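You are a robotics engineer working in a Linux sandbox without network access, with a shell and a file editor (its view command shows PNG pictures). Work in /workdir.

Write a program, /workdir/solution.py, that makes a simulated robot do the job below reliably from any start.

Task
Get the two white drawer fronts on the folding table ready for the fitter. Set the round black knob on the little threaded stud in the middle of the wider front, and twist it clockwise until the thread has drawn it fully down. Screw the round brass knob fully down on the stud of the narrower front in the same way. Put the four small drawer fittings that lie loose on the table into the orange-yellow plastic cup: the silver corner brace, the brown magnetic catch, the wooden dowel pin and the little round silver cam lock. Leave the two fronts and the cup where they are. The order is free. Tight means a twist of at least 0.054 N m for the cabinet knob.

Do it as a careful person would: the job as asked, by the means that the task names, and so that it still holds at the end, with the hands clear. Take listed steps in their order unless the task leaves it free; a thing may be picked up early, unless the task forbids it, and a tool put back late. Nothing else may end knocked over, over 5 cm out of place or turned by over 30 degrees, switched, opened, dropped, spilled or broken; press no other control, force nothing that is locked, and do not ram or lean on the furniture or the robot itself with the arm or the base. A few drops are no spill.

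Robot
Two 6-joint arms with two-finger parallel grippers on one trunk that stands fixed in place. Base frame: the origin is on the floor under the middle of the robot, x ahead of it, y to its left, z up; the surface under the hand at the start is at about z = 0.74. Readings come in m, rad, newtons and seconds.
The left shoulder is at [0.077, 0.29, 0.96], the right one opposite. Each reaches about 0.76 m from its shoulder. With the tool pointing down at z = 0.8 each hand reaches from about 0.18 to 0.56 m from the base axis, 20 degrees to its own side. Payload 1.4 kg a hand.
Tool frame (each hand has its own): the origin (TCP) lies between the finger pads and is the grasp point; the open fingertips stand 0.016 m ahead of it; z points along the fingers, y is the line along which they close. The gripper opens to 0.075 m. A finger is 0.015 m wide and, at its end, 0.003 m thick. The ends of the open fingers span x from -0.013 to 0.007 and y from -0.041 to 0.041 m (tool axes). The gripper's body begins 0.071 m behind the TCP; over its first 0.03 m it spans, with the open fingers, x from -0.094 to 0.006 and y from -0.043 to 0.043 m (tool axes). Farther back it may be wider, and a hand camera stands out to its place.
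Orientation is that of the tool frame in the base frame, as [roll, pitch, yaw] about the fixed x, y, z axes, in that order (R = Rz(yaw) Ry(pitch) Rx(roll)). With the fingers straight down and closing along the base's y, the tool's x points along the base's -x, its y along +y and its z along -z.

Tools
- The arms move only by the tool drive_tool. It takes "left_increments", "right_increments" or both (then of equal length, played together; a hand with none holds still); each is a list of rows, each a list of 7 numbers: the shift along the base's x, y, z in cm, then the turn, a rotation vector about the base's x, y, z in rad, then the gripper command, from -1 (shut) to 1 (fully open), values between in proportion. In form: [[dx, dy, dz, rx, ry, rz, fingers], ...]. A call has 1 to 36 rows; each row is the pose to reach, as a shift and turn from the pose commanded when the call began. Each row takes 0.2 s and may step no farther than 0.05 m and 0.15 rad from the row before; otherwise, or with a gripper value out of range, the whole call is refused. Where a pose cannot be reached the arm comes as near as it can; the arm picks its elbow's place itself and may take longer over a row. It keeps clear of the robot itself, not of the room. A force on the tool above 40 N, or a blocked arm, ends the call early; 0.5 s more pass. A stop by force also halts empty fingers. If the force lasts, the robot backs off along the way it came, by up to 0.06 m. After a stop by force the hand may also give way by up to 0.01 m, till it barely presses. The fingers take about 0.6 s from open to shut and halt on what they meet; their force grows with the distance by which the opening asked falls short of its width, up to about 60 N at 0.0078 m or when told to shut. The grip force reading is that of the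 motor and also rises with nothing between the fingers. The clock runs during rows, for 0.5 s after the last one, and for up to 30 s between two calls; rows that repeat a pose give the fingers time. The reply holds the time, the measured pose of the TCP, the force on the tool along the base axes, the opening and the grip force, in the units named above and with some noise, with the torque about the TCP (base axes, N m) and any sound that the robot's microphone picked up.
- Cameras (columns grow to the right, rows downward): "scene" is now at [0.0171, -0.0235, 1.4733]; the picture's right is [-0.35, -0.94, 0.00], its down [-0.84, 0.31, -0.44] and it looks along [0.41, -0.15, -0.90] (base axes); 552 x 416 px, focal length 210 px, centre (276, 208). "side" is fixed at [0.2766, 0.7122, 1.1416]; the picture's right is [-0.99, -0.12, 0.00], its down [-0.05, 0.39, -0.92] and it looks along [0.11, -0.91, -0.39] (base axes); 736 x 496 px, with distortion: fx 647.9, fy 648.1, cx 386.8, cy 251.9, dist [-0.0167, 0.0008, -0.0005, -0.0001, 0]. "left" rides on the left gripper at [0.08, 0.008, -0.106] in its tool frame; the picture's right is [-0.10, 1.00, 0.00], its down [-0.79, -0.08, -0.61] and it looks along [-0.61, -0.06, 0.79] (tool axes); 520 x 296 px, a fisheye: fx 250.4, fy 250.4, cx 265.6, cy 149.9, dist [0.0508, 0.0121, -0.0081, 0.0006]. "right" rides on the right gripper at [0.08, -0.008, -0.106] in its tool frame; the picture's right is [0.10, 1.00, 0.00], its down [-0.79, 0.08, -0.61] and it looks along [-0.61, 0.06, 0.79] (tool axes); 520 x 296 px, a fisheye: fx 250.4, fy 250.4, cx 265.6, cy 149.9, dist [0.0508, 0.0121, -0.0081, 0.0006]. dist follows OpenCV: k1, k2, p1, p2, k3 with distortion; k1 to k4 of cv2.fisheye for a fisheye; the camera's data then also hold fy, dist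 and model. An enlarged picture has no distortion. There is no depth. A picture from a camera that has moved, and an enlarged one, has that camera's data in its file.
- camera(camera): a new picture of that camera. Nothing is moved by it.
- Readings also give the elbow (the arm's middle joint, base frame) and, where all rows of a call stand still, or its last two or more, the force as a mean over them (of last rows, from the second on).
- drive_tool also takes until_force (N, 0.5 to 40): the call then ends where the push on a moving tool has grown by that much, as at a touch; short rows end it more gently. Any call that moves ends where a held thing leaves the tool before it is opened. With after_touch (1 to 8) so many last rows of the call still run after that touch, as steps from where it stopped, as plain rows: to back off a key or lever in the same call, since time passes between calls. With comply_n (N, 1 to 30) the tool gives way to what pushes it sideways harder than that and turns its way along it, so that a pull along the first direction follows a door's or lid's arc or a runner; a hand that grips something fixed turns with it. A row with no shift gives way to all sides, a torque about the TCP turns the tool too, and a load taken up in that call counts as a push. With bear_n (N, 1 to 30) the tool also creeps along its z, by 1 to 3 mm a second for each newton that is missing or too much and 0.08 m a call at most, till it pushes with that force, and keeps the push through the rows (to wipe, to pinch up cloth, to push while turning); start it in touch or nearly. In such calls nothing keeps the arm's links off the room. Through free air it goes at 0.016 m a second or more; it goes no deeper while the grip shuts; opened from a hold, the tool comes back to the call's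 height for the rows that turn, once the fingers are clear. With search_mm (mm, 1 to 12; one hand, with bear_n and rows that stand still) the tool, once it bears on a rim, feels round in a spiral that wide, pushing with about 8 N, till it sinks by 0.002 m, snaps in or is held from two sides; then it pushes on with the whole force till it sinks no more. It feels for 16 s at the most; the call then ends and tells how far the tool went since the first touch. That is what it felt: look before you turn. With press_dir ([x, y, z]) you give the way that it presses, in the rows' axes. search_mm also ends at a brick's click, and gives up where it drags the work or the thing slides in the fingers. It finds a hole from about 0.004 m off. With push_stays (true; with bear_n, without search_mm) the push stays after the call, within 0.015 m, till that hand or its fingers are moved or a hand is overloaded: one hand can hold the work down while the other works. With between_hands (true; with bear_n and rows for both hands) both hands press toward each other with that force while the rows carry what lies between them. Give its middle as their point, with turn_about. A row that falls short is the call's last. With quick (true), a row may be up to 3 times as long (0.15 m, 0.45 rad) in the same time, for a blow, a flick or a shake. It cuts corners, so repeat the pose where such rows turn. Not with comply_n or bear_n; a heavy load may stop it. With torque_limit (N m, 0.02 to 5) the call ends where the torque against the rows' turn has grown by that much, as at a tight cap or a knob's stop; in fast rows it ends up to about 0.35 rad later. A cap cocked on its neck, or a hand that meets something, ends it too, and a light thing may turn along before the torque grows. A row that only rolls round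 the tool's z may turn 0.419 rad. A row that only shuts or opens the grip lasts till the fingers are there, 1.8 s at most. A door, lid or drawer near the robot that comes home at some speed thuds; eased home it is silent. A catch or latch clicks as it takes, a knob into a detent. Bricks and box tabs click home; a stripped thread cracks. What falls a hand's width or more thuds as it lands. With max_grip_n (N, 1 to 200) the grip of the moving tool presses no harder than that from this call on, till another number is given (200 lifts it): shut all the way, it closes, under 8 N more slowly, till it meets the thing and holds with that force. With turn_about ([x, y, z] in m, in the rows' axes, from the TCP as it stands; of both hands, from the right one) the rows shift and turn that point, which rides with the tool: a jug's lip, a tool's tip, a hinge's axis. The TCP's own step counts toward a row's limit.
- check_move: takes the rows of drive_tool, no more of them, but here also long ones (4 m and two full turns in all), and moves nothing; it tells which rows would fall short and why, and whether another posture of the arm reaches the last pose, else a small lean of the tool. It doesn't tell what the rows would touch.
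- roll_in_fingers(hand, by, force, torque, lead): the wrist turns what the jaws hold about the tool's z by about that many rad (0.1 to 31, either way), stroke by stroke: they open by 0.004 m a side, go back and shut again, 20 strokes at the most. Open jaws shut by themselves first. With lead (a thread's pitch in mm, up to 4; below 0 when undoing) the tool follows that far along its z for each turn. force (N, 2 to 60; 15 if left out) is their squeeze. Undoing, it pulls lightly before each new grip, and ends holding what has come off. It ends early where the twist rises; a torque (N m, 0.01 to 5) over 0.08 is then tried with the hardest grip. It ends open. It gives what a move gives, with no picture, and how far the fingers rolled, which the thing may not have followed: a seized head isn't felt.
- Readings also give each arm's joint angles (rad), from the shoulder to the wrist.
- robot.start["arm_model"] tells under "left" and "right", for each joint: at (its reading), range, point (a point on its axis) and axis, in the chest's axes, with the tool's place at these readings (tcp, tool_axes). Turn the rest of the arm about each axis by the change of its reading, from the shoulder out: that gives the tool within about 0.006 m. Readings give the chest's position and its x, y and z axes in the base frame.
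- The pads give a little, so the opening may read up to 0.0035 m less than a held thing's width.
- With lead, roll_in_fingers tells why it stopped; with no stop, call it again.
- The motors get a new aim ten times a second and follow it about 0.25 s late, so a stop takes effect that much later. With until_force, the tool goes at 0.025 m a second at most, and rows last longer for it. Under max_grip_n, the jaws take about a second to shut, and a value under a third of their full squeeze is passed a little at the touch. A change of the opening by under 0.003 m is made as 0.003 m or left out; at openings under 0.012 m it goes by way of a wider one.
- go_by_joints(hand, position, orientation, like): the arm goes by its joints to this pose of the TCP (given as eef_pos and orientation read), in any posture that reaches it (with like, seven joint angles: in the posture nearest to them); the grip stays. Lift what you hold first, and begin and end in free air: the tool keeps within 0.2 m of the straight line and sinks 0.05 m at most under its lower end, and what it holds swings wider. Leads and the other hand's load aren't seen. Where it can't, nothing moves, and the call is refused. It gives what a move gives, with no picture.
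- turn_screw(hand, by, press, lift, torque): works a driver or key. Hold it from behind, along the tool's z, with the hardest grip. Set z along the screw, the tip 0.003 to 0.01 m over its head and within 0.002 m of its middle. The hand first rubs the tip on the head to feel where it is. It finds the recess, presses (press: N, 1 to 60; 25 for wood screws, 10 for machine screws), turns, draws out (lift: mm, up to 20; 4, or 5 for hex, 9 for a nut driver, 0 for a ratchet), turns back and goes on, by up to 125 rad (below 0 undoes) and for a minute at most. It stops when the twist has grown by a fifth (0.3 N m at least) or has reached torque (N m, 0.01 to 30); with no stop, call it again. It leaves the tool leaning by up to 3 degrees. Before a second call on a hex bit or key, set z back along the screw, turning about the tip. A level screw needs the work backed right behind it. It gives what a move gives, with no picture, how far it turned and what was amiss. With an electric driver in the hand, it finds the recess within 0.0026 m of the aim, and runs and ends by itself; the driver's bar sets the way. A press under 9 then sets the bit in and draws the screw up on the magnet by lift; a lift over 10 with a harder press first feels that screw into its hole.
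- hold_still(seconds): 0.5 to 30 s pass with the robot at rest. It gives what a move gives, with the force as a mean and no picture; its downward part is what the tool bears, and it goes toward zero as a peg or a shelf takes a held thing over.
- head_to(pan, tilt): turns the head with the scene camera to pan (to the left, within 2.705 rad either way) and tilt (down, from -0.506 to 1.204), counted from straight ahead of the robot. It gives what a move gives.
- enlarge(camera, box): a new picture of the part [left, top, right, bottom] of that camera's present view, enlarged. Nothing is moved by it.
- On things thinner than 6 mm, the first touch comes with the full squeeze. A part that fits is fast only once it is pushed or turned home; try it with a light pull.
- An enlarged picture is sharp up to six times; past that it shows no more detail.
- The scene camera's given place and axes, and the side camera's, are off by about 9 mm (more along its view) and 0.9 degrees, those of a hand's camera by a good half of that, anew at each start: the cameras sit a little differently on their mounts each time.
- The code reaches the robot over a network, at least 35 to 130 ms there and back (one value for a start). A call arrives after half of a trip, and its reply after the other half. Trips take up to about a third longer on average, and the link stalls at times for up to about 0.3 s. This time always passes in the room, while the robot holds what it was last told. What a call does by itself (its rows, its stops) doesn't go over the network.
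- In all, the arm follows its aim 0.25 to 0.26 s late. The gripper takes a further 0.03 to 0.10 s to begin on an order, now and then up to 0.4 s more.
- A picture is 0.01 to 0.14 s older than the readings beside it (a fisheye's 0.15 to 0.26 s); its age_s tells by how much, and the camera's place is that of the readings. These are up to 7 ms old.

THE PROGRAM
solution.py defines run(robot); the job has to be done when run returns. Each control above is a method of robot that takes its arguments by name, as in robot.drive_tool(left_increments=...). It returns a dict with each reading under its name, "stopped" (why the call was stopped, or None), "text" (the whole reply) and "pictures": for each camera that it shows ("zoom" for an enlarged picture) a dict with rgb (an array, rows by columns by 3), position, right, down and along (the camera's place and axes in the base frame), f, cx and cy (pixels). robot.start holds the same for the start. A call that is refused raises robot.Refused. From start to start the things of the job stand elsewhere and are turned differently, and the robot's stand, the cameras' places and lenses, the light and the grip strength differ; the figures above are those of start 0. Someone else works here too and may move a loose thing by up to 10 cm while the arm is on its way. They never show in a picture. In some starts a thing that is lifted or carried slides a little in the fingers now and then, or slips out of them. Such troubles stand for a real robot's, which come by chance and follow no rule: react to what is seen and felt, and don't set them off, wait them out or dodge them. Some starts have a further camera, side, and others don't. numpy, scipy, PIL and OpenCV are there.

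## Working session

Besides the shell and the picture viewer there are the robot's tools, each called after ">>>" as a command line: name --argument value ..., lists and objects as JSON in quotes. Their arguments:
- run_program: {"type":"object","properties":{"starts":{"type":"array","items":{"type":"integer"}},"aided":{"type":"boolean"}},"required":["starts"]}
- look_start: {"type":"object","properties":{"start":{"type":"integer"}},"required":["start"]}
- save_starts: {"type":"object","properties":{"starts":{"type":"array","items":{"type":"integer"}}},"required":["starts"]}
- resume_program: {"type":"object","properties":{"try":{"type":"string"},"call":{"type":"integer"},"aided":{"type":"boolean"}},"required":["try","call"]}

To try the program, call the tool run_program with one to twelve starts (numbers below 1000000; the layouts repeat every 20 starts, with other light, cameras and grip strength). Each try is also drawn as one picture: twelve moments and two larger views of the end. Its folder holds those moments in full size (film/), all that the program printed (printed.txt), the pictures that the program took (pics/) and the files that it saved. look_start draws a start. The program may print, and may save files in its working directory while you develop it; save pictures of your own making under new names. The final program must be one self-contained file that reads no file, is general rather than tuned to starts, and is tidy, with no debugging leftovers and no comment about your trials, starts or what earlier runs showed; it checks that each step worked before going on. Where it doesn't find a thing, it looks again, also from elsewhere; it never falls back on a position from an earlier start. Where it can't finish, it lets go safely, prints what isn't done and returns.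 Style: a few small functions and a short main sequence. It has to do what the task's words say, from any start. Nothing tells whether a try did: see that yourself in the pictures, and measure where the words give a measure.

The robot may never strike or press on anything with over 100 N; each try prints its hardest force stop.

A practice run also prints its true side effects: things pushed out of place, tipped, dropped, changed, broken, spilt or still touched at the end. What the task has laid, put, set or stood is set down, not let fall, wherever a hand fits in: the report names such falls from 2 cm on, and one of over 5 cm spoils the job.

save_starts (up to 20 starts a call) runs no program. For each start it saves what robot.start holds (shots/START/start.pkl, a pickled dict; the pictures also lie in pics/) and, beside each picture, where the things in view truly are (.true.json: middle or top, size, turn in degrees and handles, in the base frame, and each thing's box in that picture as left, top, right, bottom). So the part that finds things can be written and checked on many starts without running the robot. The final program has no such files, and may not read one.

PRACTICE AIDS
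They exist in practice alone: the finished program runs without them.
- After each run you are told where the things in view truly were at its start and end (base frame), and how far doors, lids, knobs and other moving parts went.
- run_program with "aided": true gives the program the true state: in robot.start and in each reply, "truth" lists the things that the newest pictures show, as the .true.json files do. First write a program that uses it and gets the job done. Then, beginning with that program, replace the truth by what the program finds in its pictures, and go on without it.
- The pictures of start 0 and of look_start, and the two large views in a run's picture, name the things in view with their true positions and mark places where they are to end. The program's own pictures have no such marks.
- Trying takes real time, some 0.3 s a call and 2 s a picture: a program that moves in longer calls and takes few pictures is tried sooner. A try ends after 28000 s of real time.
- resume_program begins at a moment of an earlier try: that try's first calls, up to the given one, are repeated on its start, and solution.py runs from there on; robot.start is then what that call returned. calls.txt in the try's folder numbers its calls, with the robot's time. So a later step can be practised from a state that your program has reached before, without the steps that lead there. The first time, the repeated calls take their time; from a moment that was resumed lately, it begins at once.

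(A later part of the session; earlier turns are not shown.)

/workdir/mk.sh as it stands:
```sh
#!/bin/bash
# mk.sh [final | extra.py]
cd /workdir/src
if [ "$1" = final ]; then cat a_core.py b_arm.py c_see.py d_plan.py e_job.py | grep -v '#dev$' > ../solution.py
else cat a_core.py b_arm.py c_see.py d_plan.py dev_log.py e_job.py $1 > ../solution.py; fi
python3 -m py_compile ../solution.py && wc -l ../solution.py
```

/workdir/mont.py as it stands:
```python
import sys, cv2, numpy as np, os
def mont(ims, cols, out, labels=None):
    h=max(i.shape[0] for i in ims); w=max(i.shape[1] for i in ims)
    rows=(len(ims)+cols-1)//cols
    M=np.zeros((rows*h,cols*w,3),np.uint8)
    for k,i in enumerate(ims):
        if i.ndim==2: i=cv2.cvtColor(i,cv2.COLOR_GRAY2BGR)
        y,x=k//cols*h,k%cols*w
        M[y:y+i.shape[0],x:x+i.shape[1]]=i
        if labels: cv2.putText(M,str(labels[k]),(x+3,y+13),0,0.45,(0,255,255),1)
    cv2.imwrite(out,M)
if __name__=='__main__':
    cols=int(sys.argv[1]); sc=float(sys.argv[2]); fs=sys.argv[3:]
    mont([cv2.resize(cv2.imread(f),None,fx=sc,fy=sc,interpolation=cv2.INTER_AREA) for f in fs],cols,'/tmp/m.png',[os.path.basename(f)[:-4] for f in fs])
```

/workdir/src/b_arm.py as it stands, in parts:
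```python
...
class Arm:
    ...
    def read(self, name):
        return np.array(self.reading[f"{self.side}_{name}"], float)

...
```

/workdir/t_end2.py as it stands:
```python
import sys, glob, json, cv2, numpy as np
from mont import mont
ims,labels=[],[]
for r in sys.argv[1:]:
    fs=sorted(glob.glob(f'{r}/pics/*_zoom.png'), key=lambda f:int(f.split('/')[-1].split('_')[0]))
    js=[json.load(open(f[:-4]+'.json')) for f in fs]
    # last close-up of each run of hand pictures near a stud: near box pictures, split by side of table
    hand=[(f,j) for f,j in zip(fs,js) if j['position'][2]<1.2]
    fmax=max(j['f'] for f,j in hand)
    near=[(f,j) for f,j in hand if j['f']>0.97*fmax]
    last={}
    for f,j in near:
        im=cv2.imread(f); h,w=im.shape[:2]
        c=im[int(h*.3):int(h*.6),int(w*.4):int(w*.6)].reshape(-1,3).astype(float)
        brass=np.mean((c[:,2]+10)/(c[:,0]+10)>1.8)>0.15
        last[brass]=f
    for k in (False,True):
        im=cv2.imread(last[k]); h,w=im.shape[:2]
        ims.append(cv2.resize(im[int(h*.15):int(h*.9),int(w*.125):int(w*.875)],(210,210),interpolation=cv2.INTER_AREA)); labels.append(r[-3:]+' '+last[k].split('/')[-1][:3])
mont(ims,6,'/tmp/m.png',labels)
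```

View /workdir/runs/053_start451/film.png

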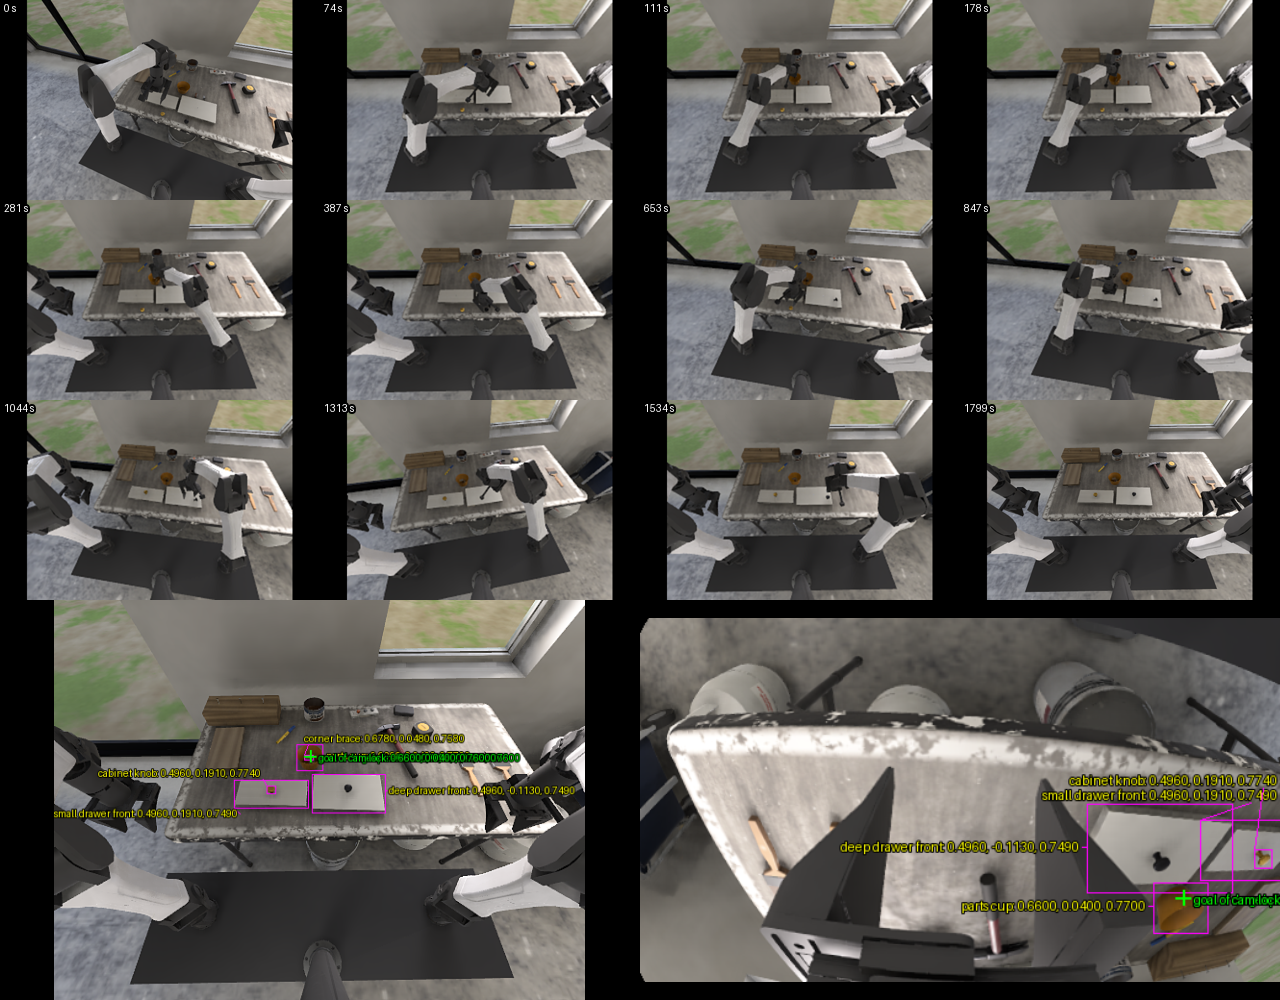

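```bash
cd /workdir && sed -n '150,168p;190,222p;502,541p;601,607p' runs/053_start451/dev.txt | cut -c1-250
```

```text
== black knob 207 560 357.9
  grasp right [376.3 -50.3 770. ] z [0. 0.] y [-35.5  45.    0. ] 60.0 tilt 0.0 
   spot black knob 0.88 [-1.1  1.2] 0.0
   spot black knob 0.84 [ 0.4 -0.4] 0.0
   round black knob [ 0.5  0.6 -0.5] [0.2 0.3] 0.91
    settled 4 [0.6 0.8 0.6] [ 1.  -4.3 -4. ]
   spot black knob 0.83 [ 0.7 -0.8] 0.0
   round black knob [ 0.  -0.3  0. ] [0.2 0.5] 0.97
    settled 3 [0.2 0.6 0.3] [ 1.  -4.1 -0. ]
  gripped # 226 t 390.0 tcp [375.4 -50.7 768.2] z [-0.6 -0. ] j6 0.051 F [-2.2 -0.8  1. ] T [-0.03 -0.03  0.01] w 0.0306 21.6
  swings [1.8 0.8]
   surprise 0.6
   learn [-0.6  2.1  0.5] [-0.3 -0.   0. ] rest [-0.7  1.7  0.1] [-0.1 -0.   0. ]
   # 234 drive_tool STOP stopped in row 7 (right hand): the held thing left the tool; the commanded pose is now the measured one
    settled 3 [ 0.5  0.4 -0.8] [2.2 1.5 0.8]
  stud [ 517.9 -109.7  759.1] # 236 []
   spot stud 0.52 [-1.1  0.4] 0.0
TROUBLE black knob it is not in the fingers 236
fronts [(0.88, 493.9, -107.5, 740.0, 91.0), (0.87, 493.3, -106.5, 740.0, 91.4), (0.86, 493.2, -104.9, 740.0, 91.4), (0.67, 494.1, -91.8, 740.0, 90.4), (0.85, 479.9, 184.9, 740.0, 90.8), (0.59, 478.3, 207.3, 740.0, 91.6), (0.56, 472.2, -106.0, 740.0, 
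    # 268 []
  grasp right [ 484.7 -143.5  776.9] z [ 0.  27.5] y [57.3 -0.   0. ] 58.0 tilt 180.0 
   spot black knob 0.87 [-2.2  0.4] 0.0
  drawn in [-0.  0.  0.]
   spot black knob 0.85 [-0.5 -0.6] 0.0
  drawn in [-0.  0.  0.]
    settled 1 [0.2 0.2 1. ] [-2.5 -1.4 -0.8]
  down 1.0 1.3 # 278 t 508.7 tcp [ 481.6 -143.4  778.2] z [-0.1 28. ] j6 1.707 F [-3.7 -0.3  3.7] T [-0.08  0.03 -0.06] w 0.0576 0.0
  touch 1.3 lean 28.6 off [ 0.4 -0.2 -0.1]
  gripped # 281 t 513.8 tcp [ 482.  -143.2  778.2] z [-0.1 28.1] j6 1.707 F [-1.7  0.1  3.5] T [-0.11  0.01 -0.05] w 0.0303 21.2
   surprise 0.5
   learn [-0.4 -0.9 -0.2] [ 0.2  0.1 -0.1] rest [-0.4 -0.8 -0.2] [ 0.1  0.1 -0.1]
  landing [ 485.3 -214.3  759.3] 102.0 z [ 17.7 -39.7]
  down 1.0 -0.1 # 288 t 533.3 tcp [ 480.9 -212.2  784.2] z [ 17.5 -39.9] j6 1.649 F [2.3 2.9 2.3] T [ 0.09  0.02 -0.04] w 0.0303 21.3
  down 4.0 -0.3 # 289 t 534.9 tcp [ 480.7 -211.7  784. ] z [ 17.6 -40. ] j6 1.653 F [0.7 0.9 4.3] T [0.02 0.13 0.01] w 0.0303 22.0
  touched # 292 []
  touched # 292 t 537.3 tcp [ 480.7 -211.8  784. ] z [ 17.7 -40. ] j6 1.653 F [0.7 1.5 4. ] T [-0.02  0.13 -0.01] w 0.0303 21.5
  opened # 295 []
  landed # 299 []
  look black knob [(0.28, 475, -209, 759, 0, 0), (0.43, 493, -211, 759, 251, 68), (0.65, 492, -209, 759, 13, 102), (0.27, 483, -219, 759, 0, 180)]
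    # 302 []
  grasp right [ 493.7 -216.3  775. ] z [0. 0.] y [-55.7 -13.4   0. ] 58.0 tilt 102.0 
   spot black knob 0.7 [-1.   1.1] 13.5
  drawn in [ 0. -0.  0.]
   spot black knob 0.78 [0. 0.] 12.0
  drawn in [ 0. -0.  0.]
    settled 1 [-0.6  0.3 -2.3] [-7.2  4.8 -4.8]
  down 1.0 1.4 # 312 t 567.6 tcp [ 494.  -215.5  776.4] z [0.3 0.1] j6 -1.445 F [2.3 0.  1.9] T [-0.04  0.09 -0.05] w 0.0585 0.0
  touch 1.4 lean 0.0 off [-1.  -0.8  0.1]
  gripped # 315 t 572.7 tcp [ 492.9 -215.8  776.2] z [-0. -0.] j6 -1.447 F [0.7 1.4 2.9] T [ 0.03  0.04 -0.01] w 0.0306 21.0
   # 316 drive_tool STOP stopped in row 7 (right hand): the held thing left the tool; the commanded pose is now the measured one
TROUBLE black knob stopped in row 7 (right hand): the held thing left the tool; the commanded pose is now the measured one 316
fronts [(0.88, 495.6, -108.4, 740.0, 90.8), (0.87, 495.9, -107.9, 740.0, 91.0), (0.5, 501.1, 185.0, 740.0, 89.0), (0.5, 497.3, -132.3, 740.0, 90.8), (0.84, 480.3, 186.2, 740.0, 91.2), (0.83, 477.7, 186.7, 740.0, 90.0), (0.54, 355.0, -106.3, 740.0, 91
  down 1.0 3.4 # 663 t 1100.2 tcp [ 485.4 -213.4  785.9] z [43.9  8.9] j6 0.04 F [-1.9 -1.1  3.5] T [0.03 0.14 0.  ] w 0.0306 20.5
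  touched # 666 []
  touched # 666 t 1102.6 tcp [ 485.5 -213.4  786. ] z [43.9  8.9] j6 0.04 F [-1.  -0.7  1.2] T [ 0.05  0.06 -0.01] w 0.0306 20.7
  opened # 669 []
  landed # 673 []
  look black knob [(0.75, 489, -214, 759, 0, 0), (0.56, 499, -210, 759, 306, 68), (0.56, 486, -215, 759, 104, 102), (0.22, 503, -210, 759, 0, 180)]
    # 676 []
  grasp right [ 488.9 -214.3  789. ] z [0. 0.] y [-11.2  56.2   0. ] 60.0 tilt 0.0 
   spot black knob 0.97 [ 0.9 -0.9] 0.0
   spot black knob 0.91 [0. 0.] 0.0
   round black knob [-0.8  0.1  0.6] [-0.  0.] 1.0
    settled 5 [0.7 0.5 1.3] [-3.4 -6.9  0.1]
   spot black knob 0.88 [0. 0.] 0.0
   round black knob [0.  0.1 0.1] [-0.1  0.2] 1.0
  gripped # 692 t 1139.4 tcp [ 487.8 -214.9  789.1] z [-0.3 -0.1] j6 0.035 F [-4.5 -0.6  0.5] T [ 0.   -0.03  0.05] w 0.0306 21.4
  swings [1.8 0.6]
   surprise 0.5
   learn [-0.3  0.  -0.1] [-0.1 -0.2 -0. ] rest [ 0.   0.1 -0.1] [-0.1 -0.1 -0. ]
    settled 2 [-0.4  0.1 -0.3] [-0.6 -2.1  1.2]
  stud [ 516.4 -107.2  759.3] # 701 []
   spot stud 0.43 [ 0.8 -2.5] 0.0
   spot black knob 0.53 [-1.7  0.3] 0.0
   round black knob [-0.5 -0.7  1. ] [0.  0.2] 1.0
  in hand [-0.6  0.5 29. ] [-0.2 -0. ] tcp [ 516.  -107.1  820.9]
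    settled 5 [ 0.7 -0.2  1.5] [ 3.5 -2.1 -3.2]
   spot black knob 0.52 [-0.9  1. ] 0.0
   round black knob [-0.6  0.1  0.7] [-1.1  1. ] 1.0
  in hand [-0.3 -0.2 29.3] [-1.   1.1] tcp [ 518.7 -110.1  802.7]
  over [ 1.6  0.  14.1] # 709 []
    settled 5 [-0.  -0.9 -0.7] [ 2.1 -2.5 -0.6]
   spot black knob 0.51 [0. 0.] 0.0
   round black knob [ 0.8  0.3 -0.5] [-1.8  1.5] 1.0
  in hand [-0.2 -0.4 30.5] [-1.5  1.8] tcp [ 517.9 -111.   800.7]
  over [ 0.2 -0.8 10.9] # 717 []
  down 1.0 0.6 # 718 t 1185.1 tcp [ 518.9 -109.3  797.1] z [-1.5  0.1] j6 -1.679 F [-5.  -3.   0.3] T [ 0.   -0.01  0.01] w 0.0306 21.5
  down 4.0 -6.2 # 719 t 1186.7 tcp [ 516.6 -110.   790.3] z [-1.7  0.1] j6 -1.676 F [2.3 1.8 1.2] T [-0.01  0.07  0.02] w 0.0306 21.4
  down 7.0 -6.5 # 720 t 1188.2 tcp [ 517.  -111.1  790. ] z [-1.8  0.1] j6 -1.676 F [-9.7 -5.1  0.5] T [ 0.04 -0.02 -0.02] w 0.0306 21.8
TROUBLE black knob the hand has touched nothing 720
   # 723 drive_tool STOP stopped in row 17 (right hand): the held thing left the tool; the commanded pose is now the measured one
fronts [(0.84, 478.0, -109.2, 740.0, 91.2), (0.83, 479.8, -106.7, 740.0, 90.0), (0.54, 480.7, -124.3, 740.0, 90.6), (0.44, 501.3, 168.8, 740.0, 88.4), (0.69, 473.3, 170.3, 740.0, 88.8), (0.68, 475.9, 170.4, 740.0, 89.0), (0.57, 236.6, -117.8, 740.0, 
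    # 820 []
  grasp right [ 474.7 -223.4  775.9] z [-11.2  25.1] y [-52.3 -23.3   0. ] 58.0 tilt 68.0 
   spot black knob 0.98 [-4.1  2. ] 22.5
  drawn in [ 0. -0.  0.]
   spot black knob 0.96 [-1.8  1.9] 36.0
TROUBLE black knob out of reach 827
fronts [(0.87, 482.2, -109.3, 740.0, 91.4), (0.86, 481.5, -108.3, 740.0, 91.4), (0.43, 502.0, 169.3, 740.0, 88.4), (0.4, 484.0, -208.7, 740.0, 90.6), (0.78, 469.0, 187.9, 740.0, 88.6), (0.57, 474.9, 207.6, 740.0, 90.0), (0.55, 461.5, -110.7, 740.0, 9
```

```bash
cd /workdir && grep -l "touched nothing" runs/*/printed.txt | while read f; do echo $f $(grep "touched nothing" $f); done; grep -h "  down " runs/053_start5*/dev.txt | head -0; python3 - <<'EOF'
import glob,re
# heights at which the knob touched the stud
for f in sorted(glob.glob('/workdir/runs/0[2-5]*/dev.txt')):
    L=open(f).read().split('\n'); out=[]
    for i,l in enumerate(L):
        if l.startswith('  over ') and i+1<len(L) and L[i+1].startswith('  down'):
            j=i+1; seq=[]
            while L[j].startswith('  down'): seq.append(L[j].split()[1:3]); j+=1
            out.append((len(seq),seq[-1][1],'X' if 'TROUBLE' in L[j] else ''))
    if out: print(f.split('/')[-2],out)
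EOF
```

```text
runs/011_start50/printed.txt brass knob: the hand has touched nothing
runs/018_start133/printed.txt black knob: the hand has touched nothing
runs/026_start259/printed.txt brass knob: the hand has touched nothing
runs/038_start500/printed.txt black knob: the hand has touched nothing
runs/039_start514/printed.txt brass knob: the hand has touched nothing
runs/050_start581/printed.txt black knob: the hand has touched nothing
runs/053_start451/printed.txt black knob: the hand has touched nothing
021_start180 [(2, '-0.8', ''), (2, '-1.0', '')]
021_start181 [(2, '-0.2', ''), (2, '-0.9', '')]
021_start184 [(1, '1.4', ''), (2, '0.1', '')]
021_start187 [(2, '-0.7', ''), (2, '-0.4', '')]
021_start190 [(2, '-1.0', ''), (1, '1.1', '')]
021_start191 [(1, '1.6', ''), (1, '1.6', '')]
021_start192 [(2, '0.2', ''), (2, '-0.4', '')]
021_start193 [(2, '-0.9', ''), (2, '-0.7', '')]
021_start194 [(1, '1.0', ''), (2, '-0.7', '')]
021_start195 [(2, '-0.3', ''), (2, '0.1', '')]
021_start196 [(1, '1.0', ''), (2, '-1.4', '')]
021_start199 [(1, '2.3', ''), (2, '0.3', '')]
025_start200 [(2, '-0.3', ''), (2, '-0.2', '')]
025_start201 [(1, '0.8', ''), (2, '-1.0', '')]
025_start203 [(2, '-0.9', ''), (2, '-1.1', '')]
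025_start204 [(2, '0.0', ''), (2, '0.2', '')]
025_start206 [(2, '-0.1', ''), (2, '-1.5', '')]
025_start207 [(1, '0.9', ''), (2, '0.2', '')]
025_start210 [(1, '1.0', ''), (2, '0.2', '')]
025_start211 [(1, '1.3', ''), (1, '0.8', '')]
025_start212 [(2, '0.0', ''), (2, '0.4', '')]
025_start214 [(2, '-0.0', ''), (3, '-5.2', ''), (2, '-1.3', '')]
025_start216 [(2, '0.2', '')]
025_start219 [(2, '0.3', ''), (2, '-0.4', '')]
026_start236 [(2, '-0.0', ''), (1, '0.8', '')]
026_start239 [(2, '-0.6', ''), (2, '0.1', '')]
026_start256 [(2, '0.4', ''), (1, '1.4', '')]
026_start259 [(2, '0.1', ''), (3, '-6.9', 'X'), (2, '-0.1', '')]
026_start276 [(1, '1.0', ''), (2, '-0.8', '')]
026_start279 [(2, '-0.2', ''), (1, '1.1', '')]
026_start296 [(2, '-0.5', ''), (2, '-1.8', '')]
026_start299 [(2, '0.3', '')]
026_start316 [(2, '-0.3', ''), (2, '-0.6', '')]
026_start319 [(1, '0.9', ''), (2, '-0.8', '')]
026_start336 [(2, '0.1', '')]
026_start339 [(1, '1.3', ''), (1, '0.8', '')]
035_start156 [(2, '-0.6', ''), (2, '0.1', '')]
035_start176 [(1, '1.7', ''), (2, '-1.1', '')]
035_start413 [(2, '-0.2', ''), (1, '1.1', '')]
035_start430 [(1, '1.1', ''), (2, '-1.0', '')]
035_start432 [(2, '-0.0', ''), (3, '-2.6', '')]
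035_start451 [(2, '-0.8', ''), (1, '3.2', '')]
053_start451 [(1, '1.3', ''), (3, '-6.5', 'X'), (1, '1.3', '')]
053_start552 [(1, '1.0', ''), (2, '0.1', '')]
053_start581 [(1, '1.2', ''), (2, '0.5', '')]
053_start584 [(2, '-0.3', ''), (2, '-1.1', '')]
053_start589 [(2, '-0.3', ''), (2, '-0.5', '')]
053_start591 [(2, '0.2', ''), (2, '-0.8', '')]
```

```bash
cd /workdir && ./mk.sh final && cp solution.py /tmp/final_e.py && rm -rf src_final_e && cp -r src src_final_e && diff /tmp/final_d.py solution.py; awk 'length>120' solution.py | wc -l; python3 -m pyflakes solution.py 2>/dev/null; grep -n -E "\b(log|keep|tell|state|dump|mm|dg)\(" solution.py | grep -v "np.log"; ls -d runs/*_start59[2-9] runs/*_start6[0-9][0-9] 2>/dev/null
```

```text
1465 ../solution.py
1102,1103c1102,1105
<     """Sink in short steps to a height, or till the hand or its load rests on something."""
<     height, stalls = arm.pose()[0][2] - z, 0
---
>     """Sink in short steps to a height, or till the hand or its load rests on something.
> 
>     Gives how far the aim has run ahead of the hand."""
>     height, stalls, ahead = arm.pose()[0][2] - z, 0, 0.0
1107a1110,1111
>         ahead += 0.004 - (before - height)
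>     return ahead
1125c1129
<     lower(arm, release.tcp[2])
---
>     ahead = lower(arm, release.tcp[2])
1130a1135,1137
>     job.tick_off(name)
>     del job.things[name]
>     arm.bear(-ahead)
1133d1139
<     del job.things[name]
1300a1307
>     job.tick_off(name)
1335a1343,1345
>     def tick_off(self, name):
>         self.to_do = [other for other in self.to_do if other != name]
> 
1448d1457
<                 job.to_do = [other for other in job.to_do if other != name]
0
```

>>> run_program --starts '[592,593,594,595,596,597,598,599,600,601,602,603]'

```text
start 592: the program ran to its end; ended at 882 s after 514 calls; force stops 0; side effects: corner brace was let fall 3 cm into its place; picture: runs/054_start592/film.png
truly, at the start (base frame, m): deep drawer front middle [0.51, -0.11, 0.749], turned 90.0 degrees; small drawer front middle [0.5, 0.19, 0.749], turned 90.0 degrees; corner brace middle [0.64, -0.15, 0.746], turned 0.0 degrees; parts cup middle [0.66, 0.04, 0.77], turned 0.0 degrees; magnetic catch middle [0.64, -0.08, 0.746], turned 0.0 degrees; dowel pin middle [0.63, 0.16, 0.745], turned 0.0 degrees; cam lock middle [0.63, 0.23, 0.746], turned 0.0 degrees; cabinet knob middle [0.37, 0.13, 0.754], turned 0.0 degrees; cabinet knob middle [0.37, -0.05, 0.754], turned 0.0 degrees
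truly, at the end (base frame, m): deep drawer front middle [0.505, -0.11, 0.749], turned 88.0 degrees; small drawer front middle [0.494, 0.191, 0.749], turned 88.0 degrees; corner brace middle [0.662, 0.037, 0.759], turned 41.0 degrees; parts cup middle [0.661, 0.04, 0.77], turned 0.0 degrees; magnetic catch middle [0.672, 0.057, 0.752], turned -21.0 degrees; dowel pin middle [0.654, 0.013, 0.75], turned -15.0 degrees; cam lock middle [0.682, 0.019, 0.751], turned 84.0 degrees; cabinet knob middle [0.494, 0.191, 0.774], turned 115.0 degrees
truly, parts that move: middle nail slides from 0 (shut) to 26 (open) mm: 0 at the start, 0 to 0 on the way, 0 at the end; left nail slides from 0 (shut) to 26 (open) mm: 0 at the start, 0 to 0 on the way, 0 at the end; heat pump remote power button slides from 0 (shut) to 3 (open) mm: -0 at the start, -0 to -0 on the way, -0 at the end; heat pump remote warmer button slides from 0 (shut) to 3 (open) mm: -0 at the start, -0 to -0 on the way, -0 at the end; heat pump remote cooler button slides from 0 (shut) to 3 (open) mm: -0 at the start, -0 to -0 on the way, -0 at the end
Done.

start 593: the program ran to its end; ended at 780 s after 428 calls; force stops 0; side effects: none; picture: runs/054_start593/film.png
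truly, at the start (base frame, m): deep drawer front middle [0.46, -0.21, 0.749], turned 90.0 degrees; small drawer front middle [0.45, 0.09, 0.749], turned 90.0 degrees; corner brace middle [0.59, -0.25, 0.746], turned 0.0 degrees; parts cup middle [0.61, -0.06, 0.77], turned 0.0 degrees; magnetic catch middle [0.59, -0.18, 0.746], turned 0.0 degrees; dowel pin middle [0.58, 0.06, 0.745], turned 0.0 degrees; cam lock middle [0.58, 0.13, 0.746], turned 0.0 degrees; cabinet knob middle [0.32, 0.03, 0.754], turned 0.0 degrees; cabinet knob middle [0.32, -0.15, 0.754], turned 0.0 degrees
truly, at the end (base frame, m): deep drawer front middle [0.462, -0.207, 0.749], turned 87.0 degrees; small drawer front middle [0.457, 0.091, 0.749], turned 85.0 degrees; corner brace middle [0.631, -0.057, 0.763], turned 35.0 degrees; parts cup middle [0.613, -0.06, 0.77], turned 1.0 degrees; magnetic catch middle [0.609, -0.064, 0.75], turned 32.0 degrees; dowel pin middle [0.621, -0.034, 0.748], turned -19.0 degrees; cam lock middle [0.628, -0.075, 0.75], turned -14.0 degrees; cabinet knob middle [0.462, -0.207, 0.774], turned 82.0 degrees
truly, parts that move: heat pump remote power button slides from 0 (shut) to 3 (open) mm: -0 at the start, -0 to -0 on the way, -0 at the end; heat pump remote warmer button slides from 0 (shut) to 3 (open) mm: -0 at the start, -0 to -0 on the way, -0 at the end; heat pump remote cooler button slides from 0 (shut) to 3 (open) mm: -0 at the start, -0 to -0 on the way, -0 at the end; left nail slides from 0 (shut) to 26 (open) mm: 0 at the start, 0 to 0 on the way, 0 at the end
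Done.

start 594: the program ran to its end; ended at 842 s after 437 calls; force stops 0; side effects: none; picture: runs/054_start594/film.png
truly, at the start (base frame, m): deep drawer front middle [0.46, -0.26, 0.749], turned 90.0 degrees; small drawer front middle [0.45, 0.04, 0.749], turned 90.0 degrees; corner brace middle [0.59, -0.3, 0.746], turned 0.0 degrees; parts cup middle [0.61, -0.11, 0.77], turned 0.0 degrees; magnetic catch middle [0.59, -0.23, 0.746], turned 0.0 degrees; dowel pin middle [0.58, 0.01, 0.745], turned 0.0 degrees; cam lock middle [0.58, 0.08, 0.746], turned 0.0 degrees; cabinet knob middle [0.32, -0.2, 0.754], turned 0.0 degrees; cabinet knob middle [0.32, -0.02, 0.754], turned 0.0 degrees
truly, at the end (base frame, m): deep drawer front middle [0.458, -0.259, 0.749], turned 88.0 degrees; small drawer front middle [0.452, 0.042, 0.749], turned 85.0 degrees; corner brace middle [0.621, -0.108, 0.762], turned 6.0 degrees; parts cup middle [0.61, -0.111, 0.77], turned 0.0 degrees; magnetic catch middle [0.607, -0.091, 0.75], turned -2.0 degrees; dowel pin middle [0.611, -0.115, 0.749], turned 16.0 degrees; cam lock middle [0.621, -0.133, 0.75], turned 38.0 degrees; cabinet knob middle [0.458, -0.259, 0.774], turned 88.0 degrees
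truly, parts that move: middle nail slides from 0 (shut) to 26 (open) mm: 0 at the start, 0 to 0 on the way, 0 at the end; heat pump remote power button slides from 0 (shut) to 3 (open) mm: -0 at the start, -0 to -0 on the way, -0 at the end; heat pump remote warmer button slides from 0 (shut) to 3 (open) mm: -0 at the start, -0 to -0 on the way, -0 at the end; heat pump remote cooler button slides from 0 (shut) to 3 (open) mm: -0 at the start, -0 to -0 on the way, -0 at the end; left nail slides from 0 (shut) to 26 (open) mm: 0 at the start, 0 to 0 on the way, 0 at the end
Done.

start 595: the program ran to its end; ended at 837 s after 450 calls; force stops 0; side effects: none; picture: runs/054_start595/film.png
truly, at the start (base frame, m): deep drawer front middle [0.46, -0.16, 0.749], turned 90.0 degrees; small drawer front middle [0.45, 0.14, 0.749], turned 90.0 degrees; corner brace middle [0.59, -0.2, 0.746], turned 0.0 degrees; parts cup middle [0.61, -0.01, 0.77], turned 0.0 degrees; magnetic catch middle [0.59, -0.13, 0.746], turned 0.0 degrees; dowel pin middle [0.58, 0.11, 0.745], turned 0.0 degrees; cam lock middle [0.58, 0.18, 0.746], turned 0.0 degrees; cabinet knob middle [0.32, -0.1, 0.754], turned 0.0 degrees; cabinet knob middle [0.32, 0.08, 0.754], turned 0.0 degrees
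truly, at the end (base frame, m): deep drawer front middle [0.46, -0.159, 0.749], turned 89.0 degrees; small drawer front middle [0.449, 0.144, 0.749], turned 89.0 degrees; corner brace middle [0.627, 0.001, 0.766], turned 22.0 degrees; parts cup middle [0.611, -0.009, 0.77], turned 0.0 degrees; magnetic catch middle [0.615, 0.008, 0.752], turned -7.0 degrees; dowel pin middle [0.622, -0.02, 0.749], turned -24.0 degrees; cam lock middle [0.628, -0.027, 0.76], turned -11.0 degrees; cabinet knob middle [0.46, -0.159, 0.774], turned 84.0 degrees; cabinet knob middle [0.449, 0.144, 0.774], turned 120.0 degrees; sash brush middle [0.541, -0.7, 0.748], turned 0.0 degrees
truly, parts that move: heat pump remote power button slides from 0 (shut) to 3 (open) mm: -0 at the start, -0 to -0 on the way, -0 at the end; heat pump remote warmer button slides from 0 (shut) to 3 (open) mm: -0 at the start, -0 to -0 on the way, -0 at the end; heat pump remote cooler button slides from 0 (shut) to 3 (open) mm: -0 at the start, -0 to -0 on the way, -0 at the end; left nail slides from 0 (shut) to 26 (open) mm: 0 at the start, 0 to 0 on the way, 0 at the end
Done.

start 596: the program ran to its end; ended at 915 s after 489 calls; force stops 0; side effects: none; picture: runs/054_start596/film.png
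truly, at the start (base frame, m): deep drawer front middle [0.36, -0.26, 0.749], turned 90.0 degrees; small drawer front middle [0.35, 0.04, 0.749], turned 90.0 degrees; corner brace middle [0.49, -0.3, 0.746], turned 0.0 degrees; parts cup middle [0.51, -0.11, 0.77], turned 0.0 degrees; magnetic catch middle [0.49, -0.23, 0.746], turned 0.0 degrees; dowel pin middle [0.48, 0.01, 0.745], turned 0.0 degrees; cam lock middle [0.48, 0.08, 0.746], turned 0.0 degrees; cabinet knob middle [0.22, -0.02, 0.754], turned 0.0 degrees; cabinet knob middle [0.22, -0.2, 0.754], turned 0.0 degrees
truly, at the end (base frame, m): deep drawer front middle [0.361, -0.257, 0.749], turned 88.0 degrees; small drawer front middle [0.364, 0.045, 0.749], turned 83.0 degrees; corner brace middle [0.523, -0.098, 0.769], turned 35.0 degrees; parts cup middle [0.511, -0.111, 0.77], turned 0.0 degrees; magnetic catch middle [0.521, -0.098, 0.756], turned 23.0 degrees; dowel pin middle [0.523, -0.124, 0.749], turned -37.0 degrees; cam lock middle [0.51, -0.134, 0.752], turned -49.0 degrees; cabinet knob middle [0.361, -0.257, 0.774], turned 45.0 degrees; claw hammer middle [0.57, -0.516, 0.754], turned 12.0 degrees
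truly, parts that move: heat pump remote power button slides from 0 (shut) to 3 (open) mm: -0 at the start, -0 to -0 on the way, -0 at the end; heat pump remote warmer button slides from 0 (shut) to 3 (open) mm: -0 at the start, -0 to -0 on the way, -0 at the end; heat pump remote cooler button slides from 0 (shut) to 3 (open) mm: -0 at the start, -0 to -0 on the way, -0 at the end
brace: the brace is not where it was
Done.

start 597: the program ran to its end; ended at 871 s after 477 calls; force stops 0; side effects: none; picture: runs/054_start597/film.png
truly, at the start (base frame, m): deep drawer front middle [0.46, -0.21, 0.749], turned 90.0 degrees; small drawer front middle [0.45, 0.09, 0.749], turned 90.0 degrees; corner brace middle [0.59, -0.25, 0.746], turned 0.0 degrees; parts cup middle [0.61, -0.06, 0.77], turned 0.0 degrees; magnetic catch middle [0.59, -0.18, 0.746], turned 0.0 degrees; dowel pin middle [0.58, 0.06, 0.745], turned 0.0 degrees; cam lock middle [0.58, 0.13, 0.746], turned 0.0 degrees; cabinet knob middle [0.32, 0.03, 0.754], turned 0.0 degrees; cabinet knob middle [0.32, -0.15, 0.754], turned 0.0 degrees
truly, at the end (base frame, m): deep drawer front middle [0.46, -0.208, 0.749], turned 85.0 degrees; small drawer front middle [0.457, 0.092, 0.749], turned 84.0 degrees; corner brace middle [0.627, -0.044, 0.768], turned 28.0 degrees; parts cup middle [0.612, -0.059, 0.77], turned 0.0 degrees; magnetic catch middle [0.614, -0.054, 0.761], turned 20.0 degrees; dowel pin middle [0.625, -0.068, 0.749], turned -40.0 degrees; cam lock middle [0.638, -0.078, 0.76], turned -14.0 degrees; cabinet knob middle [0.46, -0.208, 0.774], turned 81.0 degrees
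truly, parts that move: middle nail slides from 0 (shut) to 26 (open) mm: 0 at the start, 0 to 0 on the way, 0 at the end; heat pump remote power button slides from 0 (shut) to 3 (open) mm: -0 at the start, -0 to -0 on the way, -0 at the end; heat pump remote warmer button slides from 0 (shut) to 3 (open) mm: -0 at the start, -0 to -0 on the way, -0 at the end; heat pump remote cooler button slides from 0 (shut) to 3 (open) mm: -0 at the start, -0 to -0 on the way, -0 at the end
brace: the brace is not where it was
Done.

start 598: the program ran to its end; ended at 804 s after 414 calls; force stops 0; side effects: none; picture: runs/054_start598/film.png
truly, at the start (base frame, m): deep drawer front middle [0.41, -0.16, 0.749], turned 90.0 degrees; small drawer front middle [0.4, 0.14, 0.749], turned 90.0 degrees; corner brace middle [0.54, -0.2, 0.746], turned 0.0 degrees; parts cup middle [0.56, -0.01, 0.77], turned 0.0 degrees; magnetic catch middle [0.54, -0.13, 0.746], turned 0.0 degrees; dowel pin middle [0.53, 0.11, 0.745], turned 0.0 degrees; cam lock middle [0.53, 0.18, 0.746], turned 0.0 degrees; cabinet knob middle [0.27, -0.1, 0.754], turned 0.0 degrees; cabinet knob middle [0.27, 0.08, 0.754], turned 0.0 degrees
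truly, at the end (base frame, m): deep drawer front middle [0.413, -0.157, 0.749], turned 88.0 degrees; small drawer front middle [0.403, 0.14, 0.749], turned 87.0 degrees; corner brace middle [0.572, -0.012, 0.754], turned 25.0 degrees; parts cup middle [0.56, -0.01, 0.77], turned 0.0 degrees; magnetic catch middle [0.56, 0.003, 0.75], turned 25.0 degrees; dowel pin middle [0.559, -0.037, 0.749], turned -1.0 degrees; cam lock middle [0.585, -0.025, 0.751], turned -70.0 degrees; cabinet knob middle [0.413, -0.157, 0.774], turned 79.0 degrees; cabinet knob middle [0.403, 0.14, 0.774], turned 121.0 degrees; sash brush middle [0.491, -0.7, 0.748], turned 0.0 degrees; claw hammer middle [0.62, -0.416, 0.754], turned 12.0 degrees
truly, parts that move: heat pump remote power button slides from 0 (shut) to 3 (open) mm: -0 at the start, -0 to -0 on the way, -0 at the end; left nail slides from 0 (shut) to 26 (open) mm: 0 at the start, 0 to 0 on the way, 0 at the end
Done.

start 599: the program ran to its end; ended at 758 s after 407 calls; force stops 0; side effects: none; picture: runs/054_start599/film.png
truly, at the start (base frame, m): deep drawer front middle [0.36, -0.26, 0.749], turned 90.0 degrees; small drawer front middle [0.35, 0.04, 0.749], turned 90.0 degrees; corner brace middle [0.49, -0.3, 0.746], turned 0.0 degrees; parts cup middle [0.51, -0.11, 0.77], turned 0.0 degrees; magnetic catch middle [0.49, -0.23, 0.746], turned 0.0 degrees; dowel pin middle [0.48, 0.01, 0.745], turned 0.0 degrees; cam lock middle [0.48, 0.08, 0.746], turned 0.0 degrees; cabinet knob middle [0.22, -0.02, 0.754], turned 0.0 degrees; cabinet knob middle [0.22, -0.2, 0.754], turned 0.0 degrees
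truly, at the end (base frame, m): deep drawer front middle [0.361, -0.257, 0.749], turned 88.0 degrees; small drawer front middle [0.357, 0.039, 0.749], turned 86.0 degrees; corner brace middle [0.515, -0.101, 0.759], turned 22.0 degrees; parts cup middle [0.515, -0.106, 0.77], turned 7.0 degrees; magnetic catch middle [0.503, -0.09, 0.752], turned 22.0 degrees; dowel pin middle [0.527, -0.117, 0.748], turned -44.0 degrees; cam lock middle [0.524, -0.134, 0.752], turned -61.0 degrees; cabinet knob middle [0.361, -0.257, 0.774], turned 60.0 degrees; claw hammer middle [0.57, -0.516, 0.754], turned 12.0 degrees
truly, parts that move: heat pump remote warmer button slides from 0 (shut) to 3 (open) mm: -0 at the start, -0 to -0 on the way, -0 at the end
Done.

start 600: the program ran to its end; ended at 746 s after 402 calls; force stops 0; side effects: none; picture: runs/054_start600/film.png
truly, at the start (base frame, m): deep drawer front middle [0.41, -0.16, 0.749], turned 90.0 degrees; small drawer front middle [0.4, 0.14, 0.749], turned 90.0 degrees; corner brace middle [0.54, -0.2, 0.746], turned 0.0 degrees; parts cup middle [0.56, -0.01, 0.77], turned 0.0 degrees; magnetic catch middle [0.54, -0.13, 0.746], turned 0.0 degrees; dowel pin middle [0.53, 0.11, 0.745], turned 0.0 degrees; cam lock middle [0.53, 0.18, 0.746], turned 0.0 degrees; cabinet knob middle [0.27, -0.1, 0.754], turned 0.0 degrees; cabinet knob middle [0.27, 0.08, 0.754], turned 0.0 degrees
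truly, at the end (base frame, m): deep drawer front middle [0.411, -0.157, 0.749], turned 89.0 degrees; small drawer front middle [0.4, 0.144, 0.749], turned 87.0 degrees; corner brace middle [0.573, 0.003, 0.763], turned 28.0 degrees; parts cup middle [0.56, -0.01, 0.77], turned 0.0 degrees; magnetic catch middle [0.561, 0.0, 0.75], turned 21.0 degrees; dowel pin middle [0.565, -0.023, 0.749], turned 20.0 degrees; cam lock middle [0.575, -0.034, 0.751], turned -35.0 degrees; cabinet knob middle [0.411, -0.157, 0.774], turned 79.0 degrees; cabinet knob middle [0.4, 0.144, 0.774], turned 123.0 degrees; sash brush middle [0.491, -0.7, 0.748], turned 0.0 degrees; claw hammer middle [0.62, -0.416, 0.754], turned 12.0 degrees
truly, parts that move: left nail slides from 0 (shut) to 26 (open) mm: 0 at the start, 0 to 0 on the way, 0 at the end
Done.

start 601: the program ran to its end; ended at 819 s after 427 calls; force stops 0; side effects: none; picture: runs/054_start601/film.png
truly, at the start (base frame, m): deep drawer front middle [0.46, -0.11, 0.749], turned 90.0 degrees; small drawer front middle [0.45, 0.19, 0.749], turned 90.0 degrees; corner brace middle [0.59, -0.15, 0.746], turned 0.0 degrees; parts cup middle [0.61, 0.04, 0.77], turned 0.0 degrees; magnetic catch middle [0.59, -0.08, 0.746], turned 0.0 degrees; dowel pin middle [0.58, 0.16, 0.745], turned 0.0 degrees; cam lock middle [0.58, 0.23, 0.746], turned 0.0 degrees; cabinet knob middle [0.32, -0.05, 0.754], turned 0.0 degrees; cabinet knob middle [0.32, 0.13, 0.754], turned 0.0 degrees
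truly, at the end (base frame, m): deep drawer front middle [0.462, -0.105, 0.749], turned 88.0 degrees; small drawer front middle [0.461, 0.194, 0.749], turned 85.0 degrees; corner brace middle [0.627, 0.041, 0.754], turned 17.0 degrees; parts cup middle [0.611, 0.04, 0.77], turned 0.0 degrees; magnetic catch middle [0.608, 0.056, 0.75], turned 21.0 degrees; dowel pin middle [0.606, 0.014, 0.749], turned -8.0 degrees; cam lock middle [0.637, 0.025, 0.751], turned 69.0 degrees; cabinet knob middle [0.461, 0.194, 0.774], turned 114.0 degrees; sash brush middle [0.541, -0.65, 0.748], turned 0.0 degrees
truly, parts that move: left nail slides from 0 (shut) to 26 (open) mm: 0 at the start, 0 to 0 on the way, 0 at the end; heat pump remote power button slides from 0 (shut) to 3 (open) mm: -0 at the start, -0 to -0 on the way, -0 at the end; heat pump remote warmer button slides from 0 (shut) to 3 (open) mm: -0 at the start, -0 to -0 on the way, -0 at the end; heat pump remote cooler button slides from 0 (shut) to 3 (open) mm: -0 at the start, -0 to -0 on the way, -0 at the end
Done.

start 602: the program ran to its end; ended at 863 s after 457 calls; force stops 0; side effects: none; picture: runs/054_start602/film.png
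truly, at the start (base frame, m): deep drawer front middle [0.41, -0.16, 0.749], turned 90.0 degrees; small drawer front middle [0.4, 0.14, 0.749], turned 90.0 degrees; corner brace middle [0.54, -0.2, 0.746], turned 0.0 degrees; parts cup middle [0.56, -0.01, 0.77], turned 0.0 degrees; magnetic catch middle [0.54, -0.13, 0.746], turned 0.0 degrees; dowel pin middle [0.53, 0.11, 0.745], turned 0.0 degrees; cam lock middle [0.53, 0.18, 0.746], turned 0.0 degrees; cabinet knob middle [0.27, 0.08, 0.754], turned 0.0 degrees; cabinet knob middle [0.27, -0.1, 0.754], turned 0.0 degrees; sash brush middle [0.491, -0.7, 0.748], turned 0.0 degrees
truly, at the end (base frame, m): deep drawer front middle [0.409, -0.156, 0.749], turned 87.0 degrees; small drawer front middle [0.4, 0.145, 0.749], turned 87.0 degrees; corner brace middle [0.571, 0.002, 0.763], turned 30.0 degrees; parts cup middle [0.56, -0.01, 0.77], turned 0.0 degrees; magnetic catch middle [0.57, -0.001, 0.75], turned 11.0 degrees; dowel pin middle [0.557, -0.022, 0.749], turned -28.0 degrees; cam lock middle [0.534, -0.025, 0.751], turned 156.0 degrees; cabinet knob middle [0.409, -0.156, 0.774], turned 78.0 degrees; cabinet knob middle [0.4, 0.145, 0.774], turned 121.0 degrees; sash brush middle [0.491, -0.7, 0.748], turned 0.0 degrees
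truly, parts that move: heat pump remote power button slides from 0 (shut) to 3 (open) mm: -0 at the start, -0 to -0 on the way, -0 at the end; heat pump remote warmer button slides from 0 (shut) to 3 (open) mm: -0 at the start, -0 to -0 on the way, -0 at the end; heat pump remote cooler button slides from 0 (shut) to 3 (open) mm: -0 at the start, -0 to -0 on the way, -0 at the end; left nail slides from 0 (shut) to 26 (open) mm: 0 at the start, 0 to 0 on the way, 0 at the end
cam lock: the cam lock is not where it was
Done.

start 603: the program ran to its end; ended at 963 s after 595 calls; force stops 0; side effects: none; picture: runs/054_start603/film.png
truly, at the start (base frame, m): deep drawer front middle [0.41, -0.16, 0.749], turned 90.0 degrees; small drawer front middle [0.4, 0.14, 0.749], turned 90.0 degrees; corner brace middle [0.54, -0.2, 0.746], turned 0.0 degrees; parts cup middle [0.56, -0.01, 0.77], turned 0.0 degrees; magnetic catch middle [0.54, -0.13, 0.746], turned 0.0 degrees; dowel pin middle [0.53, 0.11, 0.745], turned 0.0 degrees; cam lock middle [0.53, 0.18, 0.746], turned 0.0 degrees; cabinet knob middle [0.27, 0.08, 0.754], turned 0.0 degrees; cabinet knob middle [0.27, -0.1, 0.754], turned 0.0 degrees
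truly, at the end (base frame, m): deep drawer front middle [0.413, -0.157, 0.749], turned 89.0 degrees; small drawer front middle [0.41, 0.145, 0.749], turned 85.0 degrees; corner brace middle [0.57, 0.002, 0.769], turned 15.0 degrees; parts cup middle [0.562, -0.01, 0.77], turned 0.0 degrees; magnetic catch middle [0.577, -0.004, 0.756], turned 20.0 degrees; dowel pin middle [0.556, -0.016, 0.75], turned -42.0 degrees; cam lock middle [0.583, -0.024, 0.752], turned -119.0 degrees; cabinet knob middle [0.413, -0.157, 0.774], turned 80.0 degrees; sash brush middle [0.491, -0.7, 0.748], turned 0.0 degrees; cabinet knob middle [0.41, 0.145, 0.774], turned -83.0 degrees; claw hammer middle [0.62, -0.416, 0.754], turned 12.0 degrees
truly, parts that move: heat pump remote power button slides from 0 (shut) to 3 (open) mm: -0 at the start, -0 to -0 on the way, -0 at the end; heat pump remote warmer button slides from 0 (shut) to 3 (open) mm: -0 at the start, -0 to -0 on the way, -0 at the end; heat pump remote cooler button slides from 0 (shut) to 3 (open) mm: -0 at the start, -0 to -0 on the way, -0 at the end; left nail slides from 0 (shut) to 26 (open) mm: 0 at the start, 0 to 0 on the way, 0 at the end
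Done.
```

```bash
cd /workdir && python3 t_end2.py runs/054_start*; sed -n '230,475p' runs/053_start451/dev.txt | grep -E "to turn|stroke|fine|gap|over|down|turned|pressed" | sed -E 's/ # [0-9]+ .*//' | cut -c1-150 | head -90
```

```text
  over [ 0.2  0.3 12.2]
  down 1.0 1.3
  pressed
  pressed
  turned
  turned
  gap 7.5 foot [499.  192.7 768. ] front [498.6 191.5 741.5] 90.8
  to turn 9.06 11.77
  stroke 3.55
  gap 5.3 foot [498.5 193.2 765.2] front [498.  192.3 740.9] 90.8
  to turn 6.41 8.34
  stroke 3.56
  gap 3.0 foot [498.7 193.  762.8] front [498.1 192.9 740.7] 90.6
  to turn 2.98 4.78
  stroke 2.84
    fine 0.05 along -0.0 T [-0.02  0.04  0.06] F [ 3.9 -1.7  0.3]
    fine 0.11 along -0.0 T [-0.05  0.16  0.09] F [ 5.  -2.3  1.4]
    fine 0.17 along -0.1 T [-0.04  0.06  0.03] F [ 3.9 -0.9  1.3]
    fine 0.23 along 0.0 T [-0.05  0.09  0.08] F [ 4.  -2.2  0.5]
    fine 0.29 along 0.0 T [-0.06 -0.01  0.02] F [-0.5 -0.3  1.2]
    fine 0.35 along 0.1 T [-0.05  0.07  0.05] F [ 3.3 -0.9  0.7]
    fine 0.41 along 0.1 T [-0.06  0.18  0.06] F [ 4.3 -1.   1.6]
    fine 0.47 along 0.2 T [-0.08  0.09  0.06] F [ 2.2 -1.4  1.3]
    fine 0.53 along 0.0 T [0.01 0.14 0.07] F [ 4.4 -2.   1.2]
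    fine 0.59 along 0.1 T [0.   0.16 0.02] F [ 3.1 -1.6  1.1]
    fine 0.65 along 0.2 T [-0.03  0.07  0.05] F [ 2.9 -2.8  1.8]
  gap 1.2 foot [498.  193.4 760.9] front [498.3 193.  740.7] 90.5
  to turn -0.51 1.96
  stroke 0.00
    fine 0.05 along 0.1 T [0.08 0.12 0.06] F [-3.7  1.2  2.1]
    fine 0.12 along 0.0 T [ 0.   -0.01  0.06] F [-4.3  0.4  2.1]
    fine 0.17 along 0.0 T [ 0.09 -0.09  0.04] F [-6.   0.5  1.7]
    fine 0.23 along -0.0 T [ 0.03 -0.1   0.08] F [-6.   0.5  1.4]
    fine 0.30 along 0.1 T [ 0.04 -0.16  0.03] F [-4.4  1.1  3.4]
    fine 0.35 along 0.2 T [ 0.02 -0.01  0.07] F [-4.4  0.6  1.8]
    fine 0.41 along 0.2 T [-0.06 -0.05  0.03] F [-4.5  0.8  2.7]
    fine 0.47 along 0.3 T [-0.04  0.04  0.07] F [-4.6  1.4  2.9]
    fine 0.53 along 0.3 T [-0.06 -0.01  0.09] F [-5.5  1.4  3.2]
    fine 0.59 along 0.3 T [-0.06 -0.02  0.04] F [-5.7  0.7  2.5]
    fine 0.65 along 0.3 T [0.   0.06 0.09] F [-4.3  0.9  2.7]
    fine 0.71 along 0.3 T [-0.03  0.01  0.05] F [-4.8  0.4  2.3]
    fine 0.77 along 0.3 T [-0.05  0.03  0.06] F [-4.5  0.3  3.1]
    fine 0.83 along 0.2 T [-0.01  0.05  0.08] F [-5.1 -0.2  1.9]
    fine 0.89 along 0.3 T [-0.04 -0.03  0.05] F [-5.7  0.4  2.5]
    fine 0.95 along -0.3 T [-0.13 -0.05  0.06] F [-5.7  0.8  2.9]
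  gap 0.4 foot [498.2 193.6 760.2] front [498.1 193.2 740.8] 90.5
  to turn -0.79 0.6
  stroke 0.00
    fine 0.05 along 0.0 T [0.08 0.03 0.07] F [-4.5  0.6  2.3]
    fine 0.11 along 0.0 T [ 0.03 -0.06  0.06] F [-4.7 -0.2  2.3]
    fine 0.18 along -0.0 T [ 0.03 -0.1   0.03] F [-6.8  0.9  1.8]
    fine 0.23 along 0.2 T [-0.03  0.01  0.06] F [-6.   0.4  1.7]
    fine 0.29 along 0.2 T [-0.07 -0.01  0.07] F [-5.5  1.2  1.5]
    fine 0.35 along 0.2 T [0.   0.02 0.1 ] F [-5.1  0.3  2.6]
    fine 0.41 along 0.2 T [-0.06 -0.02  0.03] F [-3.8  0.2  2.7]
    fine 0.47 along 0.2 T [-0.09 -0.08  0.05] F [-6.1  0.5  2.6]
    fine 0.53 along 0.2 T [-0.04  0.    0.08] F [-5.1  0.3  2.4]
    fine 0.58 along 0.2 T [-0.01  0.06  0.1 ] F [-4.3  0.5  2.4]
    fine 0.64 along 0.3 T [-0.03  0.02  0.04] F [-4.4  1.2  2.6]
    fine 0.71 along 0.3 T [-0.09 -0.05  0.06] F [-2.8  0.3  2.5]
    fine 0.76 along 0.3 T [-0.01  0.01  0.14] F [-3.7  0.5  2.6]
    fine 0.83 along 0.3 T [-0.06 -0.07  0.11] F [-3.7  1.   2.9]
    fine 0.87 along 0.3 T [-0.02  0.01  0.14] F [-4.9  0.3  1.9]
    fine 0.94 along 0.4 T [-0.06 -0.02  0.13] F [-4.9  1.   1.7]
  gap -0.3 foot [497.8 193.6 759.5] front [497.4 193.5 740.9] 90.4
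  to turn -1.73 -0.51
  stroke 0.00
    fine 0.05 along 0.1 T [ 0.05 -0.02  0.12] F [-5.3  0.   2.3]
    fine 0.11 along 0.2 T [0.03 0.02 0.1 ] F [-2.4 -0.9  2. ]
    fine 0.16 along 1.4 T [0.08 0.11 0.24] F [-3.9 -1.   2.2]
  gap -0.4 foot [497.4 195.  758.8] front [497.  193.5 740.2] 88.8
```

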